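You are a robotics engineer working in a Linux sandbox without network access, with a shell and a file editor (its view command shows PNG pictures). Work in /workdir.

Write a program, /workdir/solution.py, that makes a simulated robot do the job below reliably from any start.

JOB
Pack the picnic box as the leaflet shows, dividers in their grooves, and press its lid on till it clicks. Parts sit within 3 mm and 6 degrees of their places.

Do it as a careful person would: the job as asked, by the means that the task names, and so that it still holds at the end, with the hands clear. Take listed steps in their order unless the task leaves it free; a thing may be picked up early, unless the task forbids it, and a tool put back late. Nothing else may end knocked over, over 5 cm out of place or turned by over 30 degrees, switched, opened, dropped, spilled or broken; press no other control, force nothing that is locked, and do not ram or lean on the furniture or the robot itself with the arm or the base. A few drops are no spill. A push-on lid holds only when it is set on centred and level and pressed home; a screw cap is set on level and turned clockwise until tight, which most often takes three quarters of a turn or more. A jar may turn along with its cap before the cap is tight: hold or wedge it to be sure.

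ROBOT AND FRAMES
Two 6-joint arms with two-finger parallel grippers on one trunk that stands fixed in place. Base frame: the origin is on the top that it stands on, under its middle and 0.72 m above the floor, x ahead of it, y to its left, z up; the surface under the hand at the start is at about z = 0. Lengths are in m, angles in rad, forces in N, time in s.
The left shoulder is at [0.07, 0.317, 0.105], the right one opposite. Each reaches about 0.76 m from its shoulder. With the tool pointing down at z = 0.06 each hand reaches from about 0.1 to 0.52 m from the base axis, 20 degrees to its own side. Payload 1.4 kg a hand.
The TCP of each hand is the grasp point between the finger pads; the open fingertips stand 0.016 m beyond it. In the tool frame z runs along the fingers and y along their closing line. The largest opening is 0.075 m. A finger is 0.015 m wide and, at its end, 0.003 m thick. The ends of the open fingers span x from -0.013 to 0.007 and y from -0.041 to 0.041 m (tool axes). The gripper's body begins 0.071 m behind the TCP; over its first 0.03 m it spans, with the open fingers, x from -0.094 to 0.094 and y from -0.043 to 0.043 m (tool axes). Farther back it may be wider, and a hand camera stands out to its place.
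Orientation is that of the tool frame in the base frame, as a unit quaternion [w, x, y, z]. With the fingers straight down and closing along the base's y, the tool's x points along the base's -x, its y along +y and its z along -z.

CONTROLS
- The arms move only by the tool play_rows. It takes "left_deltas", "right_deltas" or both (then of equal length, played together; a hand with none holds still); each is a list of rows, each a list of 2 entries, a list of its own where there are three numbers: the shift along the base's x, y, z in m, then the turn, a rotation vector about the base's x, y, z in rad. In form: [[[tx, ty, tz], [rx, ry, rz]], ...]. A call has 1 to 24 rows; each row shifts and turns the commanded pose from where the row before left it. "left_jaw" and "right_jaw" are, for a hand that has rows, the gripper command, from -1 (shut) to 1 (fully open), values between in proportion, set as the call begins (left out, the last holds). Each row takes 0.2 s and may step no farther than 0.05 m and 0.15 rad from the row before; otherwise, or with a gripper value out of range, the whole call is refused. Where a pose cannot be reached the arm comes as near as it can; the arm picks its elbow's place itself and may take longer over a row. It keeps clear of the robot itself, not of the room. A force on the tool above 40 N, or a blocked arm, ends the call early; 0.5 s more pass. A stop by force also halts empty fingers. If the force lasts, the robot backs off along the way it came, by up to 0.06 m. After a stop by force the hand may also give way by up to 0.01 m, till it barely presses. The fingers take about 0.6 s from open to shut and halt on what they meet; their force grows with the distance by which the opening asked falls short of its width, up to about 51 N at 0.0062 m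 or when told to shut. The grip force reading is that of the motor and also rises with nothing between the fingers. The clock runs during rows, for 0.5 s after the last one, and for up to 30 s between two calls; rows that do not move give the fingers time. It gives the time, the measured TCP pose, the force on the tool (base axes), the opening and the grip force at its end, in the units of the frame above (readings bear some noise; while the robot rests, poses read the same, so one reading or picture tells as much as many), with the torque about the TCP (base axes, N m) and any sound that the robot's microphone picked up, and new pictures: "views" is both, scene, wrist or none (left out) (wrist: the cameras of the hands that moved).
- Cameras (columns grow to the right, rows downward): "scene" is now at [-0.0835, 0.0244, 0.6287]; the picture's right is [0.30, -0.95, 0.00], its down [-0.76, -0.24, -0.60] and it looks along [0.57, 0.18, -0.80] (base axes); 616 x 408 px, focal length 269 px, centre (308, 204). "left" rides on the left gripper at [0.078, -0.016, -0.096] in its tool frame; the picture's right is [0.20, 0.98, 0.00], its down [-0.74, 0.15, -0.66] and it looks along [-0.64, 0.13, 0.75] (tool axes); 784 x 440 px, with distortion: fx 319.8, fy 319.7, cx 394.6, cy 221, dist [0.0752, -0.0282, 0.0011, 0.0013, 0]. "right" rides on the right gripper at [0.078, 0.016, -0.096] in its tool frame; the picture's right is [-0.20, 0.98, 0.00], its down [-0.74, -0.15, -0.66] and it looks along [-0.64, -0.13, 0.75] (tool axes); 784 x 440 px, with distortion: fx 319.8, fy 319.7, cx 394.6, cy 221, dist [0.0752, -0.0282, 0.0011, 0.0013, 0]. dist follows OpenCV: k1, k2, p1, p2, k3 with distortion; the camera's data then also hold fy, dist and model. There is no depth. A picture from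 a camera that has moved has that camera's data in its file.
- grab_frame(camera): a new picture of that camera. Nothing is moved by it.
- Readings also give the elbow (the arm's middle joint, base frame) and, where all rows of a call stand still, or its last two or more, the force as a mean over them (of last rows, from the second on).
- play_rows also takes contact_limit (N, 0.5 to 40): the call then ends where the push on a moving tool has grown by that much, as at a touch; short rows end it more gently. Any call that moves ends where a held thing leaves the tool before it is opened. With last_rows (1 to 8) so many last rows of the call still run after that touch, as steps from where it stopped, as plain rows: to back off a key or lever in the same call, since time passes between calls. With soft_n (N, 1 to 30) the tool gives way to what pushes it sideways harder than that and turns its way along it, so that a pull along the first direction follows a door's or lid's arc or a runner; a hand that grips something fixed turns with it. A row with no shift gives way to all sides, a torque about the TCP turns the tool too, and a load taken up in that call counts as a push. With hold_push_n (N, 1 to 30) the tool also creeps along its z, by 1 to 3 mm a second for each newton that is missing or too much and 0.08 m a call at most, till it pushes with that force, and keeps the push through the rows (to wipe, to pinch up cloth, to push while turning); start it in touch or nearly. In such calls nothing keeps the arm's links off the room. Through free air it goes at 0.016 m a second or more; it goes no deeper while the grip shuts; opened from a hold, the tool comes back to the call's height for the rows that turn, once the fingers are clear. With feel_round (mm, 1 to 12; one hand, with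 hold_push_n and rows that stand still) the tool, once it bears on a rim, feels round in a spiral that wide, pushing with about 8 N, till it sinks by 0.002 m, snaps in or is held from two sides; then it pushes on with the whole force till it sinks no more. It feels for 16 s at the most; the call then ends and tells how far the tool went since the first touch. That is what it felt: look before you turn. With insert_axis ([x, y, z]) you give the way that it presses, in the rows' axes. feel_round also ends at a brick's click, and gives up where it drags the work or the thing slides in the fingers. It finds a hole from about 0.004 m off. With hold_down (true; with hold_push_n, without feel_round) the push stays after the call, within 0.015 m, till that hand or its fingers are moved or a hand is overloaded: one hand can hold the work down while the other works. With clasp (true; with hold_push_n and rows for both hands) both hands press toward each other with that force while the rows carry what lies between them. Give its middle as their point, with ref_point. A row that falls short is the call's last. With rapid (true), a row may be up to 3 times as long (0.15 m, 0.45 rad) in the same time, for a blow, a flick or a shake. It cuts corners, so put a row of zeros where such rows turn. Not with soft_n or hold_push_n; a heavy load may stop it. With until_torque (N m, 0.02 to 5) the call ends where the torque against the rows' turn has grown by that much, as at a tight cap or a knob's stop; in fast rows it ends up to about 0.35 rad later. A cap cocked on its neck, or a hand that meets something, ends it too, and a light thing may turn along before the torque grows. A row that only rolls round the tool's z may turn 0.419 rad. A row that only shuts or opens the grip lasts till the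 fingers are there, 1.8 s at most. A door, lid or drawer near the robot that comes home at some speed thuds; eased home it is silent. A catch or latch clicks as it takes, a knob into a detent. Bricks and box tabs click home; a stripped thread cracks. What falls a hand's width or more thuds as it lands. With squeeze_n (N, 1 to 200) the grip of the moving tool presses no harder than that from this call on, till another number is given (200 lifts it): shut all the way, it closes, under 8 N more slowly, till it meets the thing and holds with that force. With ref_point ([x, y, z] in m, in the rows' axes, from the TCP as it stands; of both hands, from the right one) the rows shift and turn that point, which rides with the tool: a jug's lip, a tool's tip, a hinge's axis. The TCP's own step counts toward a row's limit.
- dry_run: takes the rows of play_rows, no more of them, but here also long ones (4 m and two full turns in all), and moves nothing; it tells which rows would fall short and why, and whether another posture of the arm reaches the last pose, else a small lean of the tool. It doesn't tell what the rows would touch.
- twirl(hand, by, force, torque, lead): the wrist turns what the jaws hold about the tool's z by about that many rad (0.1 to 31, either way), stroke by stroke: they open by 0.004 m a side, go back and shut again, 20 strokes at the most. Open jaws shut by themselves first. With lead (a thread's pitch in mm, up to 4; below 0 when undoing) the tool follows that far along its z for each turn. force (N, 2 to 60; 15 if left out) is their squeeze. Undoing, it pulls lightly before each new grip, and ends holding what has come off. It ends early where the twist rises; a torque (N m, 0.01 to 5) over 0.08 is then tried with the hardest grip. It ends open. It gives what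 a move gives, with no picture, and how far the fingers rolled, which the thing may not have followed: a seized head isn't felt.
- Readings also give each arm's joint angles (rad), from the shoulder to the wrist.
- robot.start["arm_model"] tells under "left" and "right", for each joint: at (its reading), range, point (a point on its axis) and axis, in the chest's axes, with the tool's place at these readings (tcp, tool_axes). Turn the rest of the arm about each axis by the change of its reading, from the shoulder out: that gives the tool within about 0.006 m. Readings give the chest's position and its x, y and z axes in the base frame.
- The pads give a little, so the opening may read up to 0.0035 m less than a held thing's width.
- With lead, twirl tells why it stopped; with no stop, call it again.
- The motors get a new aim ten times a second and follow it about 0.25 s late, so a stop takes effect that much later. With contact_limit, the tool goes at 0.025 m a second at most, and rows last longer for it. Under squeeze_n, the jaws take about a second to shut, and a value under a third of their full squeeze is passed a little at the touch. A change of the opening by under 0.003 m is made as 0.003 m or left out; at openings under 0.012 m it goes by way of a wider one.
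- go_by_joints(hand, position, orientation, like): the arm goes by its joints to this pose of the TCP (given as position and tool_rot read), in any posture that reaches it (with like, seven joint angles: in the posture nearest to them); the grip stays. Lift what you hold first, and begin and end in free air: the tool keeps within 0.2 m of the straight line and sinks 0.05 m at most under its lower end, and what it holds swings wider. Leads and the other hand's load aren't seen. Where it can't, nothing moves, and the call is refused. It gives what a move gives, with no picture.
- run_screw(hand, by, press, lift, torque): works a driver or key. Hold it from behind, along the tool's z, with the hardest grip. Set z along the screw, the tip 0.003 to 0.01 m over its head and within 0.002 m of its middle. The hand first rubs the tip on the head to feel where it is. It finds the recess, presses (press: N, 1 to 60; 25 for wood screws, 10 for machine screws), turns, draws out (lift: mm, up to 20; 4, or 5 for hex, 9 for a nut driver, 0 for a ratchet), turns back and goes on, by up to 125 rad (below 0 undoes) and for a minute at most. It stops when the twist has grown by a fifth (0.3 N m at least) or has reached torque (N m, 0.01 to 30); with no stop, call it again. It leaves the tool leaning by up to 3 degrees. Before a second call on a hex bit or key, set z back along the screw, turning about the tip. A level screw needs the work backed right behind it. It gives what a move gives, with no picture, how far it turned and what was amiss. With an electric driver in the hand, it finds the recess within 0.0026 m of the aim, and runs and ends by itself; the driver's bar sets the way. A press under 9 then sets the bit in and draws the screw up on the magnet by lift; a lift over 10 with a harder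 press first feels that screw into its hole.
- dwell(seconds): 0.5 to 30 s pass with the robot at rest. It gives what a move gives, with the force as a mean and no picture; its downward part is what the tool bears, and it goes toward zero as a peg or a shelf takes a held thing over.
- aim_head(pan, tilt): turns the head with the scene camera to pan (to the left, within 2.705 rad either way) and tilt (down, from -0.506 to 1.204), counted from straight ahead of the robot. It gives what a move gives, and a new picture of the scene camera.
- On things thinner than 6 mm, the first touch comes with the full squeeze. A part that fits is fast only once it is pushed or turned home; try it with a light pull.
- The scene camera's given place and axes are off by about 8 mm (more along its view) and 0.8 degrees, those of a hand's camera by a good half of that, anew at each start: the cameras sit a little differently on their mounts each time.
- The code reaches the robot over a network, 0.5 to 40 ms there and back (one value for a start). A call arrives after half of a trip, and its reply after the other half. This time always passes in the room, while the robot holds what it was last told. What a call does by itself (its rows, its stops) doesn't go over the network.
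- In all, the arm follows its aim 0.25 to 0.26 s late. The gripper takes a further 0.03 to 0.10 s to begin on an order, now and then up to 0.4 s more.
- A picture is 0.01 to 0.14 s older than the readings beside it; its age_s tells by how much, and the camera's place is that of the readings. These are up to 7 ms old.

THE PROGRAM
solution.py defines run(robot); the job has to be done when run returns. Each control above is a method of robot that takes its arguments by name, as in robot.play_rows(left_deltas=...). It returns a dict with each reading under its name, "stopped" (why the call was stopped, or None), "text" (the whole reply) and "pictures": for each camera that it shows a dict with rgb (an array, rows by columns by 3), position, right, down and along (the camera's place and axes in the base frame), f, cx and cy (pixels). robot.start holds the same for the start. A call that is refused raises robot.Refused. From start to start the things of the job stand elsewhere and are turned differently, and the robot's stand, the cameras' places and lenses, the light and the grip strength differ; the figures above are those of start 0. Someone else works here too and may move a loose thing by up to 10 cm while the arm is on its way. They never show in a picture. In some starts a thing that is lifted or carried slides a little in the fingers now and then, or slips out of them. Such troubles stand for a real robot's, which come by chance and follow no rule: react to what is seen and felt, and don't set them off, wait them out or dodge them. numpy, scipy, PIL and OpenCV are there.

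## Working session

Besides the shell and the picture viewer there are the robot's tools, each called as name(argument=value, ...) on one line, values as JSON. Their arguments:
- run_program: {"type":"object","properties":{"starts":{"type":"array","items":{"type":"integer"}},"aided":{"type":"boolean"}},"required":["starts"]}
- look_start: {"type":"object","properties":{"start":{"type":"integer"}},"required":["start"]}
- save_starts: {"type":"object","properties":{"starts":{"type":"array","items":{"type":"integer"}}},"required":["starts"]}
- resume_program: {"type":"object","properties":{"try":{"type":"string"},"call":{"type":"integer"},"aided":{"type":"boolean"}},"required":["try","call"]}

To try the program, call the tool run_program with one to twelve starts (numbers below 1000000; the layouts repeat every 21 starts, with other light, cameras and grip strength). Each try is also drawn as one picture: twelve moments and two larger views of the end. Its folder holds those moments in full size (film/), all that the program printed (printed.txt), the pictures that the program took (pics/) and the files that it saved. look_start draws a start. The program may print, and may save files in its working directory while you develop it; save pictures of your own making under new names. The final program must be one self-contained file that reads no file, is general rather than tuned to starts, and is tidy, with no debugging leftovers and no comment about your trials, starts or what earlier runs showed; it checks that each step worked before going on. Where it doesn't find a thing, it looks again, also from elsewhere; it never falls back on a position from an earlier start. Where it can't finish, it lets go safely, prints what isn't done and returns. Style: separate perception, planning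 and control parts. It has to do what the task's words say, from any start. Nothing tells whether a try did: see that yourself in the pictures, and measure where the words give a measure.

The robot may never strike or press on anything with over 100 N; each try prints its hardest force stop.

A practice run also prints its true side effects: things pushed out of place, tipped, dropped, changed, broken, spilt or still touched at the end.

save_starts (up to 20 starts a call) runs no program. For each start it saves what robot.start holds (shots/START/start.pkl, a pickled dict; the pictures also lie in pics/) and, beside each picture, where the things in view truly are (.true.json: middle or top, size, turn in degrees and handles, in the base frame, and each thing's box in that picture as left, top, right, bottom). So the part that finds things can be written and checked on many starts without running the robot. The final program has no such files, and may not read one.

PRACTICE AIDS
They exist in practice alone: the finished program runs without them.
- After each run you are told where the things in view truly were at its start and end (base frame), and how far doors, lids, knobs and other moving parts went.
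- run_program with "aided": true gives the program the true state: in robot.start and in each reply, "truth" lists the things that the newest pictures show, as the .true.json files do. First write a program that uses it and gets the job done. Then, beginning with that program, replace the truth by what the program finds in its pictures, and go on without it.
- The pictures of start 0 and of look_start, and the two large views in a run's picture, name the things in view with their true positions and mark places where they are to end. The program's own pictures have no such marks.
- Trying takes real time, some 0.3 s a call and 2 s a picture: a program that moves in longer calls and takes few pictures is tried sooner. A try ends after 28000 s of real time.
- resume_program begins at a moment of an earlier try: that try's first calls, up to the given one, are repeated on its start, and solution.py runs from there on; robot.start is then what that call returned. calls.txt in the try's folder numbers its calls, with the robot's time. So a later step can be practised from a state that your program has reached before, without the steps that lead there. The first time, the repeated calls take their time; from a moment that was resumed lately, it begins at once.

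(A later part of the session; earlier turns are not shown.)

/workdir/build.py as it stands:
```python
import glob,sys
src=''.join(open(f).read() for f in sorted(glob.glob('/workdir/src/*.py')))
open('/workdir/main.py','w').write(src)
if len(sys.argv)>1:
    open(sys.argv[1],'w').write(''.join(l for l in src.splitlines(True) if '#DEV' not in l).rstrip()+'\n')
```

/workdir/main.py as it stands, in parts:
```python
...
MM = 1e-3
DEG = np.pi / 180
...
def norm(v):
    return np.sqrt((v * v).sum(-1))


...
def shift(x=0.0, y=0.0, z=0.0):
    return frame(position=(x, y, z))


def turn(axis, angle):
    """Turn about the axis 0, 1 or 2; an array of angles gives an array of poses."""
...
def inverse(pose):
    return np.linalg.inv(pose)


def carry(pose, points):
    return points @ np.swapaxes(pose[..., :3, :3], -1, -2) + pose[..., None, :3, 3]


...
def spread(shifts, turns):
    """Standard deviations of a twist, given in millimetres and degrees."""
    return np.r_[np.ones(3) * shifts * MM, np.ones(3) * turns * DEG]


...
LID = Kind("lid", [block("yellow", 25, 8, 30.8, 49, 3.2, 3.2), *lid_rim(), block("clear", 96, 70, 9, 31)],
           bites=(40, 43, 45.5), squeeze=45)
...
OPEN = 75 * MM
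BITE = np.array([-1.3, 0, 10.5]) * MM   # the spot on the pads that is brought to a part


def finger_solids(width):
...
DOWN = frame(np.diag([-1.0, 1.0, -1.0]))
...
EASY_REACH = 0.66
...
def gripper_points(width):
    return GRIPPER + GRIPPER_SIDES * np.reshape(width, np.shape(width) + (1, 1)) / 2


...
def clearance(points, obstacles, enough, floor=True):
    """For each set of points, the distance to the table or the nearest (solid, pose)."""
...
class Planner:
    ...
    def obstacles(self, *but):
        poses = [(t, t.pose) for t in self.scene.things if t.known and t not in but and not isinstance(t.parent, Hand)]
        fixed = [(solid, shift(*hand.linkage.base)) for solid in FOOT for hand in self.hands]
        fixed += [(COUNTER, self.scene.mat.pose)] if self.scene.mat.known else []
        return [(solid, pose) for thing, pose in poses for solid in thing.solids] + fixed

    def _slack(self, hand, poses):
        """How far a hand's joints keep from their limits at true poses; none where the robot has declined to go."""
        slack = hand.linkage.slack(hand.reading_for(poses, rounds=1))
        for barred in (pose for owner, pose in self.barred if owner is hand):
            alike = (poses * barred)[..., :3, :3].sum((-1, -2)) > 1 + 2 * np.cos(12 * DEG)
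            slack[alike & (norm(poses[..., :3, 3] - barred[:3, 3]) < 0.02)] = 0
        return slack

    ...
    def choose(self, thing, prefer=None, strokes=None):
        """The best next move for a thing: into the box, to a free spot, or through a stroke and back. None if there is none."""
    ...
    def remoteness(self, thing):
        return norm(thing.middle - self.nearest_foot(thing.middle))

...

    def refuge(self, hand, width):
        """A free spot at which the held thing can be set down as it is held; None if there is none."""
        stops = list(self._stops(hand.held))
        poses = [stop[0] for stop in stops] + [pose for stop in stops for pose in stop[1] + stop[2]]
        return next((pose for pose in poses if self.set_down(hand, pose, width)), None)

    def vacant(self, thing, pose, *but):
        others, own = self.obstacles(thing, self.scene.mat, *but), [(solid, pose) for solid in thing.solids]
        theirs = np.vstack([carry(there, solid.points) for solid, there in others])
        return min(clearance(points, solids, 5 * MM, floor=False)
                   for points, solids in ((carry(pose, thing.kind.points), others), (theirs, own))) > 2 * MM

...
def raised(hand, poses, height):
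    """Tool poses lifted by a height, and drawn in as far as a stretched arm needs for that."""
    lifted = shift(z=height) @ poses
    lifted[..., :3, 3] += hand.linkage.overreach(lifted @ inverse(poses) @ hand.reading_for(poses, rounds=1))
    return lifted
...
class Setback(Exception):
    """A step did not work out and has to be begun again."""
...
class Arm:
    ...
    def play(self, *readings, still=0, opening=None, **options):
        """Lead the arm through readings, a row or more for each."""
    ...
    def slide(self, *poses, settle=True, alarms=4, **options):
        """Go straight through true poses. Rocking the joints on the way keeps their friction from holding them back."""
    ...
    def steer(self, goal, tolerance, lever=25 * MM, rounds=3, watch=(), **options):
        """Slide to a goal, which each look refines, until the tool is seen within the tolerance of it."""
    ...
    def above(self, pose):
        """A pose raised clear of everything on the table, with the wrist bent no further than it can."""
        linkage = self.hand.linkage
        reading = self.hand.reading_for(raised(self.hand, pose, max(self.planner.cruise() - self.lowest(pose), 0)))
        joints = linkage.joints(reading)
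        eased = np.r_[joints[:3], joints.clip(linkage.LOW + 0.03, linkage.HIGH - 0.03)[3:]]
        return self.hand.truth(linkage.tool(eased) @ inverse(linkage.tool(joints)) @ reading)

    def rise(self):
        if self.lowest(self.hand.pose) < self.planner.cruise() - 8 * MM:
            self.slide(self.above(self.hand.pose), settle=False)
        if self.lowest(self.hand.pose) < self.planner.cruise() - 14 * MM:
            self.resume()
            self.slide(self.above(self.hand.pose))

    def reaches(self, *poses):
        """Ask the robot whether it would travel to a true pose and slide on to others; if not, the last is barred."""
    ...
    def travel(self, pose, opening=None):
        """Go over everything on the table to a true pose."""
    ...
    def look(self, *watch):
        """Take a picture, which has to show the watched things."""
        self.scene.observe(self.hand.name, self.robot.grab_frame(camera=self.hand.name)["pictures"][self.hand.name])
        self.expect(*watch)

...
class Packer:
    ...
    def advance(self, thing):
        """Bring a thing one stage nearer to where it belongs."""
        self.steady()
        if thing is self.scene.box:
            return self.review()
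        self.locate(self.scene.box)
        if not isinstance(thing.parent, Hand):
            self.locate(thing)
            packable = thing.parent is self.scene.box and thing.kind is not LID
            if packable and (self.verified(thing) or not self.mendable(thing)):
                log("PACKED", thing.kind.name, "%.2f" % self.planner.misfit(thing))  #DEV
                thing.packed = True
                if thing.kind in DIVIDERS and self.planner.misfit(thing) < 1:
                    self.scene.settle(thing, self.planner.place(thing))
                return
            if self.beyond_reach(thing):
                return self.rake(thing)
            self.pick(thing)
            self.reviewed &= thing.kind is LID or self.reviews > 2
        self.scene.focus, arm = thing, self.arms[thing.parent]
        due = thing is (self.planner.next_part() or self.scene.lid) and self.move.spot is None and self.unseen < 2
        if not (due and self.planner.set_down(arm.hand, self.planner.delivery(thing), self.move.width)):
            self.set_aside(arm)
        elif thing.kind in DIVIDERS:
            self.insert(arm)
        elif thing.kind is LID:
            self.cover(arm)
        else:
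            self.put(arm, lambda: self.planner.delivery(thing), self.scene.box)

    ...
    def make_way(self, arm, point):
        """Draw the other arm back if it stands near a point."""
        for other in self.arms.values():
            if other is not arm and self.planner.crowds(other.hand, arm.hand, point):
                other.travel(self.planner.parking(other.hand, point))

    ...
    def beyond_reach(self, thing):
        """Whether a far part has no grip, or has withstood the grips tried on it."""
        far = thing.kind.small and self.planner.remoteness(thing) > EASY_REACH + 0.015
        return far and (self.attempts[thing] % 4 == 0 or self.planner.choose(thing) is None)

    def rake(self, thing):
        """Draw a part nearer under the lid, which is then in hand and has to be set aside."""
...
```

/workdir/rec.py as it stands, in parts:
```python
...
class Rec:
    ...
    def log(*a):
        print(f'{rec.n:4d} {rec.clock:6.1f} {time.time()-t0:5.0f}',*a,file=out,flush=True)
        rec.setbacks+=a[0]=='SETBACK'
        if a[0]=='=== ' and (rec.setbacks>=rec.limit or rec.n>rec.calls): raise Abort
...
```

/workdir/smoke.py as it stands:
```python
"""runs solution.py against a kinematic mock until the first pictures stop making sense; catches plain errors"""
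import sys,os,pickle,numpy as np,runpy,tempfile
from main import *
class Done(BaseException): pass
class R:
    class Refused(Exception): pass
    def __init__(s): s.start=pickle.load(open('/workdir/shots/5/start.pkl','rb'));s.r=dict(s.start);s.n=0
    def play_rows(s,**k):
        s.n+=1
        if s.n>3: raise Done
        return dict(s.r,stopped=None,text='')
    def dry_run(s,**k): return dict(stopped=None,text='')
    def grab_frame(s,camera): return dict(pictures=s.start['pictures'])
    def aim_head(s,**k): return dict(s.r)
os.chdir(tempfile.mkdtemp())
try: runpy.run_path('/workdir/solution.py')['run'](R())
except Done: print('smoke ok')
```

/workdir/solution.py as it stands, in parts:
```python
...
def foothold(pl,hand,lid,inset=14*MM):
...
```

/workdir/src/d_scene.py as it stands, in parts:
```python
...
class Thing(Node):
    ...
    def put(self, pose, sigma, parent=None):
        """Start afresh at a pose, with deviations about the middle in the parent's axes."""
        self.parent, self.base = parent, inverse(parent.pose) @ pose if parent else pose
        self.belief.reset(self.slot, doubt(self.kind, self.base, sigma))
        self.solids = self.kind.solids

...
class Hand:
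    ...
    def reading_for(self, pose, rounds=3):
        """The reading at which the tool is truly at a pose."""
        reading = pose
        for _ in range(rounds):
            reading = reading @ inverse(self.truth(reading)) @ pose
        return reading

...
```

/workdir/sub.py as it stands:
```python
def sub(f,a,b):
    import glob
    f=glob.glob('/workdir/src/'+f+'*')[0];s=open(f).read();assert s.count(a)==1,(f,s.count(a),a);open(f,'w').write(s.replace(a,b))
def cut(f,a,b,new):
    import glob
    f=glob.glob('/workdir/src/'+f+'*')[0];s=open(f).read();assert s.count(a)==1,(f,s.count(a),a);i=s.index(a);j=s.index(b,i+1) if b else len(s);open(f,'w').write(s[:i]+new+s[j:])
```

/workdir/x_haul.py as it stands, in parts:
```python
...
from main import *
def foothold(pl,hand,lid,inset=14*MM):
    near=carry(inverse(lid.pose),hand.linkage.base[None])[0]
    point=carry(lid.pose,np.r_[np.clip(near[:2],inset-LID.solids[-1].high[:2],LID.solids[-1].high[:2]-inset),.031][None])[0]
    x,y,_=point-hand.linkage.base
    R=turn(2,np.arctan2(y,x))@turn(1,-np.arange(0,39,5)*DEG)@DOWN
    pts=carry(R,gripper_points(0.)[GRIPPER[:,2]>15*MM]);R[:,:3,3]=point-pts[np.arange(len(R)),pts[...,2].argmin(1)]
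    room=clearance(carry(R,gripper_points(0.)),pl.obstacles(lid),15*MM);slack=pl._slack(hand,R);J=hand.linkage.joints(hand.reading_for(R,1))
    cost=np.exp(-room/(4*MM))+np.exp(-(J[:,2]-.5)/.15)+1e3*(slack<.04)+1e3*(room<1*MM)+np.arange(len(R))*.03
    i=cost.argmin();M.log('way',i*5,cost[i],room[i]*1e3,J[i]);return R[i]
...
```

run_program(starts=[19,103], aided=true)

```text
start 19: the program crashed; ended at 17 s after 11 calls; force stops 0; side effects: none; picture: runs/038_start19/film.png
truly, at the start (base frame, m): seaweed rice roll middle [0.656, 0.658, 0.019], turned 125.0 degrees; long divider middle [0.297, 0.021, 0.026], turned -135.0 degrees; short divider middle [0.269, 0.049, 0.026], turned -135.0 degrees; sauce bottle middle [0.177, 0.042, 0.026], turned -38.0 degrees; seaweed rice roll middle [0.452, 0.65, 0.015], turned -83.0 degrees; seaweed rice roll middle [0.526, 0.544, 0.021], turned 51.0 degrees; seaweed rice roll middle [0.315, 0.432, 0.015], turned 137.0 degrees; fluted cup middle [0.236, 0.512, 0.011], turned 53.0 degrees; rice cake middle [0.242, 0.385, 0.016], turned -122.0 degrees; fluted cup middle [0.137, 0.248, 0.011], turned 60.0 degrees; rice cake middle [0.161, 0.346, 0.016], turned 174.0 degrees; omelette slice middle [0.338, -0.008, 0.021], turned 112.0 degrees; omelette slice middle [0.262, 0.132, 0.021], turned 22.0 degrees; snap lid middle [0.741, 0.49, 0.03], turned 142.0 degrees; flags drawer middle [0.437, -0.414, 0.042], slid to 0.0 (shut 0.0, open 0.22); candles drawer middle [0.437, -0.414, -0.098], slid to 0.0 (shut 0.0, open 0.22)
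truly, at the end (base frame, m): long divider middle [0.297, 0.021, 0.026], turned -135.0 degrees; short divider middle [0.269, 0.049, 0.026], turned -135.0 degrees; sauce bottle middle [0.177, 0.042, 0.026], turned -38.0 degrees; seaweed rice roll middle [0.452, 0.65, 0.015], turned -83.0 degrees; seaweed rice roll middle [0.526, 0.544, 0.021], turned 51.0 degrees; seaweed rice roll middle [0.315, 0.432, 0.015], turned 137.0 degrees; fluted cup middle [0.236, 0.512, 0.011], turned 53.0 degrees; rice cake middle [0.242, 0.385, 0.016], turned -122.0 degrees; fluted cup middle [0.137, 0.248, 0.011], turned 60.0 degrees; omelette slice middle [0.338, -0.008, 0.021], turned 112.0 degrees; omelette slice middle [0.262, 0.132, 0.021], turned 22.0 degrees; snap lid middle [0.741, 0.49, 0.03], turned 142.0 degrees; picnic lunch kit board middle [0.438, 0.297, 0.009], turned -135.0 degrees; picnic box middle [0.395, 0.239, 0.019], turned -135.0 degrees; flags drawer middle [0.437, -0.414, 0.042], slid to 0.0 (shut 0.0, open 0.22); candles drawer middle [0.437, -0.414, -0.098], slid to 0.0 (shut 0.0, open 0.22)
truly, parts that move: flags drawer slides from 0 (shut) to 220 (open) mm: 0 at the start, 0 to 0 on the way, 0 at the end; candles drawer slides from 0 (shut) to 220 (open) mm: 0 at the start, 0 to 0 on the way, 0 at the end
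False
Traceback (most recent call last):
  File "solution.py", line 30, in run
    arm.slide(goal(0));arm.look();log('TOUCH',truth(),hand.force)
    ~~~~~~~~~^^^^^^^^^
  File "/workdir/main.py", line 1873, in slide
    start, step = way[-1], step_between(way[-1], self._reading_for(pose))
                                                 ~~~~~~~~~~~~~~~~~^^^^^^
  File "/workdir/main.py", line 1857, in _reading_for
    raise Setback("the arm would be overstretched")
main.Setback: the arm would be overstretched

start 103: the program crashed; ended at 20 s after 12 calls; force stops 0; side effects: none; picture: runs/038_start103/film.png
truly, at the start (base frame, m): seaweed rice roll middle [0.656, 0.658, 0.019], turned 125.0 degrees; long divider middle [0.297, 0.021, 0.026], turned -135.0 degrees; short divider middle [0.269, 0.049, 0.026], turned -135.0 degrees; sauce bottle middle [0.177, 0.042, 0.026], turned -38.0 degrees; seaweed rice roll middle [0.452, 0.65, 0.015], turned -83.0 degrees; seaweed rice roll middle [0.526, 0.544, 0.021], turned 51.0 degrees; seaweed rice roll middle [0.315, 0.432, 0.015], turned 137.0 degrees; fluted cup middle [0.236, 0.512, 0.011], turned 53.0 degrees; rice cake middle [0.242, 0.385, 0.016], turned -122.0 degrees; fluted cup middle [0.137, 0.248, 0.011], turned 60.0 degrees; rice cake middle [0.161, 0.346, 0.016], turned 174.0 degrees; omelette slice middle [0.338, -0.008, 0.021], turned 112.0 degrees; omelette slice middle [0.262, 0.132, 0.021], turned 22.0 degrees; snap lid middle [0.741, 0.49, 0.03], turned 142.0 degrees; flags drawer middle [0.437, -0.414, 0.042], slid to 0.0 (shut 0.0, open 0.22); candles drawer middle [0.437, -0.414, -0.098], slid to 0.0 (shut 0.0, open 0.22)
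truly, at the end (base frame, m): long divider middle [0.297, 0.021, 0.026], turned -135.0 degrees; short divider middle [0.269, 0.049, 0.026], turned -135.0 degrees; sauce bottle middle [0.177, 0.042, 0.026], turned -38.0 degrees; seaweed rice roll middle [0.452, 0.65, 0.015], turned -83.0 degrees; seaweed rice roll middle [0.526, 0.544, 0.021], turned 51.0 degrees; seaweed rice roll middle [0.315, 0.432, 0.015], turned 137.0 degrees; fluted cup middle [0.236, 0.512, 0.011], turned 53.0 degrees; rice cake middle [0.242, 0.385, 0.016], turned -122.0 degrees; fluted cup middle [0.137, 0.248, 0.011], turned 60.0 degrees; omelette slice middle [0.338, -0.008, 0.021], turned 112.0 degrees; omelette slice middle [0.262, 0.132, 0.021], turned 22.0 degrees; snap lid middle [0.741, 0.49, 0.03], turned 142.0 degrees; picnic lunch kit board middle [0.438, 0.297, 0.009], turned -135.0 degrees; picnic box middle [0.395, 0.239, 0.019], turned -135.0 degrees; flags drawer middle [0.437, -0.414, 0.042], slid to 0.0 (shut 0.0, open 0.22); candles drawer middle [0.437, -0.414, -0.098], slid to 0.0 (shut 0.0, open 0.22)
truly, parts that move: flags drawer slides from 0 (shut) to 220 (open) mm: 0 at the start, 0 to 0 on the way, 0 at the end; candles drawer slides from 0 (shut) to 220 (open) mm: 0 at the start, 0 to 0 on the way, 0 at the end
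False
Traceback (most recent call last):
  File "solution.py", line 29, in run
    arm.steer(lambda:raised(hand,goal(0),14*MM),3*MM)
    ~~~~~~~~~^^^^^^^^^^^^^^^^^^^^^^^^^^^^^^^^^^^^^^^^
  File "/workdir/main.py", line 1898, in steer
    self.slide(goal(), **options)
    ~~~~~~~~~~^^^^^^^^^^^^^^^^^^^
  File "/workdir/main.py", line 1878, in slide
    self.play(*map(self._rocked, way[1:] + way[-1:] * len(self.SETTLING), amounts), **options)
    ~~~~~~~~~^^^^^^^^^^^^^^^^^^^^^^^^^^^^^^^^^^^^^^^^^^^^^^^^^^^^^^^^^^^^^^^^^^^^^^^^^^^^^^^^^
  File "/workdir/main.py", line 1846, in play
    raise Slip(reason) if "left the tool" in reason else Setback(reason)
main.Setback: the arm does not reach there
```

```bash
cd /workdir && sed -i 's/np.arange(0,39,5)/np.arange(2,43,5)/; s/inset=14\*MM/inset=10*MM/' x_haul.py && cat x_haul.py > solution.py
```

```text
(no output)
```

run_program(starts=[103], aided=true)

```text
start 103: the program ran to its end; ended at 48 s after 49 calls; force stops 0; side effects: none; picture: runs/039_start103/film.png
truly, at the start (base frame, m): seaweed rice roll middle [0.656, 0.658, 0.019], turned 125.0 degrees; long divider middle [0.297, 0.021, 0.026], turned -135.0 degrees; short divider middle [0.269, 0.049, 0.026], turned -135.0 degrees; sauce bottle middle [0.177, 0.042, 0.026], turned -38.0 degrees; seaweed rice roll middle [0.452, 0.65, 0.015], turned -83.0 degrees; seaweed rice roll middle [0.526, 0.544, 0.021], turned 51.0 degrees; seaweed rice roll middle [0.315, 0.432, 0.015], turned 137.0 degrees; fluted cup middle [0.236, 0.512, 0.011], turned 53.0 degrees; rice cake middle [0.242, 0.385, 0.016], turned -122.0 degrees; fluted cup middle [0.137, 0.248, 0.011], turned 60.0 degrees; rice cake middle [0.161, 0.346, 0.016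], turned 174.0 degrees; omelette slice middle [0.338, -0.008, 0.021], turned 112.0 degrees; omelette slice middle [0.262, 0.132, 0.021], turned 22.0 degrees; snap lid middle [0.741, 0.49, 0.03], turned 142.0 degrees; flags drawer middle [0.437, -0.414, 0.042], slid to 0.0 (shut 0.0, open 0.22); candles drawer middle [0.437, -0.414, -0.098], slid to 0.0 (shut 0.0, open 0.22)
truly, at the end (base frame, m): long divider middle [0.297, 0.021, 0.026], turned -135.0 degrees; short divider middle [0.269, 0.049, 0.026], turned -135.0 degrees; sauce bottle middle [0.177, 0.042, 0.026], turned -38.0 degrees; seaweed rice roll middle [0.452, 0.65, 0.015], turned -83.0 degrees; fluted cup middle [0.236, 0.512, 0.011], turned 53.0 degrees; fluted cup middle [0.137, 0.248, 0.011], turned 60.0 degrees; omelette slice middle [0.338, -0.008, 0.021], turned 112.0 degrees; omelette slice middle [0.262, 0.132, 0.021], turned 22.0 degrees; snap lid middle [0.711, 0.488, 0.031], turned 146.0 degrees; flags drawer middle [0.437, -0.414, 0.042], slid to 0.0 (shut 0.0, open 0.22); teal class t-shirt middle [0.804, 0.729, 0.032], its own corners (two of the hem, then the upper outer ends) [[0.745, 0.782, 0.001], [0.802, 0.737, 0.001], [0.769, 0.625, 0.001], [0.82, 0.822, 0.001]], the middle of its top edge [0.848, 0.654, 0.005], 21% lying open; candles drawer middle [0.437, -0.414, -0.098], slid to 0.0 (shut 0.0, open 0.22); picnic lunch kit board middle [0.438, 0.297, 0.009], turned -135.0 degrees; cake plate middle [0.556, -0.433, 0.176], turned -45.0 degrees; picnic box middle [0.395, 0.239, 0.019], turned -135.0 degrees; picnic lunch leaflet middle [0.632, 0.101, 0.133], turned -133.0 degrees
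truly, parts that move: flags drawer slides from 0 (shut) to 220 (open) mm: 0 at the start, 0 to 0 on the way, 0 at the end; candles drawer slides from 0 (shut) to 220 (open) mm: 0 at the start, 0 to 0 on the way, 0 at the end
True
True
```

```bash
cd /workdir && grep -E "way|AT |TOUCH|PRESS|DRAG" runs/039_start103/dev.txt | head -30
```

```text
   6   11.3    25 AT [761.3 481.7  30.5] (array([741., 490.,  30.]), 3, 142.0) 0.7269658018190479
   6   11.3    25 way 40 0.41062566647119303 15.0 [0.3 1.  0.8 0.7 0.  0. ]
  13   18.4    42 TOUCH (array([740., 489.,  31.]), 0, 142.0) [ 0.5 -0.1  0.5]
  14   19.4    44 PRESS (array([740., 489.,  31.]), 0, 142.0) [3.6 0.8 2.9]
  16   20.4    47 DRAG (array([739., 489.,  31.]), 0, 142.0) [4.4 1.8 2.1] [644.9 494.   47.3]
  18   21.3    51 DRAG (array([732., 489.,  31.]), 0, 143.0) [3.7 1.3 2.9] [635.5 492.6  46.9]
  20   22.3    55 DRAG (array([725., 489.,  31.]), 0, 144.0) [2.5 0.1 1.2] [624.6 490.1  47.3]
  25   26.7    64 AT [740.8 484.1  30.5] (array([725., 489.,  31.]), 0, 144.0) 0.70593410468378
  25   26.7    64 way 40 0.2945753728427114 15.0 [0.3 0.9 1.  0.6 0.  0. ]
  34   35.6    86 TOUCH (array([725., 489.,  31.]), 0, 144.0) [3.2 0.7 0.2]
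  35   36.7    88 PRESS (array([731., 491.,  31.]), 0, 143.0) [1.4 0.6 4.5]
  37   37.7    92 DRAG (array([727., 490.,  31.]), 0, 144.0) [3.1 1.8 3.1] [636.6 478.   46.3]
  39   38.7    96 DRAG (array([721., 489.,  31.]), 0, 145.0) [3.1 0.9 2.2] [629.4 475.9  46.3]
  41   39.6   100 DRAG (array([712., 488.,  31.]), 0, 146.0) [4.6 1.9 3.4] [619.4 473.3  46.7]
  49   47.8   119 AT [724.5 470.8  30.9] (array([711., 488.,  31.]), 0, 146.0) 0.6883533158141442
```

```bash
cd /workdir && cat > e.py <<'EOF'
from sub import *
sub('e','''    def refuge(self, hand, width):''','''    def foothold(self):
        """A hand, its pose with the tips of the pads on the lid's near edge, and the free way back from there; None if there is none."""
        lid, top = self.scene.lid, LID.solids[-1].high - (10 * MM, 10 * MM, 0)
        hand = min(self.hands, key=lambda hand: norm(lid.middle - hand.foot))
        near = carry(inverse(lid.pose), hand.linkage.base[None])[0, :2]
        point = carry(lid.pose, np.r_[near.clip(-top[:2], top[:2]), top[2]][None])[0]
        back = (hand.linkage.base - point) * (1, 1, 0)
        pose = shift(*point) @ turn(2, np.arctan2(-back[1], -back[0])) @ turn(1, -40 * DEG) @ DOWN @ shift(*-FINGERTIP)
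        ways = np.outer((0.02, 0.04, 0.06), back / norm(back))
        ways = list(itertools.takewhile(lambda way: self.vacant(lid, shift(*way) @ lid.pose), ways))
        room = clearance(carry(pose, gripper_points(0.0))[None], self.obstacles(lid), 10 * MM)
        return (hand, pose, ways[-1]) if ways and room > 5 * MM and self._slack(hand, pose[None]) > 0.1 else None

    def refuge(self, hand, width):''')
sub('b','''BITE = np.array([-1.3, 0, 10.5]) * MM   # the spot on the pads that is brought to a part
''','''BITE = np.array([-1.3, 0, 10.5]) * MM   # the spot on the pads that is brought to a part
FINGERTIP = np.array([-3.2, 0, 15.8]) * MM
''')
sub('f','''                return self.rake(thing)
''','''                return self.haul() if thing.kind is LID else self.rake(thing)
''')
sub('f','''        """Whether a far part has no grip, or has withstood the grips tried on it."""
        far = thing.kind.small and self.planner.remoteness(thing) > EASY_REACH + 0.015
        return far and (self.attempts[thing] % 4 == 0 or self.planner.choose(thing) is None)
''','''        """Whether a far thing is better drawn nearer first; gripping and drawing take turns if one of them fails."""
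        excess, attempts = self.planner.remoteness(thing) - EASY_REACH, self.attempts[thing]
        if thing.kind is LID:
            return excess > 0.03 and attempts % 3 > 0 and self.planner.foothold() is not None
        return thing.kind.small and excess > 0.015 and (attempts % 4 == 0 or self.planner.choose(thing) is None)

    def haul(self):
        """Draw the lid nearer with the fingertips pressed on its top."""
        lid, (hand, pose, way) = self.scene.lid, self.planner.foothold()
        arm, seen = self.arms[hand], lid.middle
        log("haul", way * 1e3, seen * 1e3)  #DEV
        self.make_way(arm, seen)
        if not arm.reaches(arm.above(pose), pose):
            raise Setback("the fingertips do not reach it")
        arm.travel(arm.above(pose), opening=0)
        arm.look(lid)
        arm.steer(lambda: raised(hand, shift(*lid.middle - seen) @ pose, 14 * MM), 3 * MM)
        pressed = shift(*lid.middle - seen - (0, 0, 6 * MM)) @ pose
        lid.put(shift(*0.75 * way) @ lid.pose, spread(np.array([20, 20, 2]), np.array([2, 2, 10])))
        lid.sure = False
        arm.slide(pressed, settle=False)
        arm.play(*[hand.reading_for(shift(*share * way) @ pressed) for share in np.linspace(0, 1, 8)], still=1)
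        arm.rise()
''')
EOF
python3 e.py && python3 build.py && cat sol_rec.py > solution.py && cat sol_rec.py && python3 smoke.py 2>&1 | tail -3; grep -n "def put" -A12 src/d_scene.py | head -40; grep -n "only" rec.py
```

```text
import sys; sys.path.insert(0,'/workdir')
import rec
def run(robot): rec.run(robot)
smoke ok
84:    def put(self, pose, sigma, parent=None):
85-        """Start afresh at a pose, with deviations about the middle in the parent's axes."""
86-        self.parent, self.base = parent, inverse(parent.pose) @ pose if parent else pose
87-        self.belief.reset(self.slot, doubt(self.kind, self.base, sigma))
88-        self.solids = self.kind.solids
89-
90-    def squash(self, factor):
91-        """Note that the fingers which hold it press it thinner by a factor."""
92-        axis = self.local[1, :3]
93-        warp = frame(np.eye(3) + (factor - 1) * np.outer(axis, axis), self.kind.middle)
94-        self.solids = [solid.warped(warp @ shift(*-self.kind.middle)) for solid in self.kind.solids]
95-
96-    def reconsider(self):
72:def run(robot,resume=None,only=None,limit=9,calls=900):
77:        elif only is not None:
79:            for t in pk.scene.parts: t.packed=not any(k in t.kind.name for k in only)
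```

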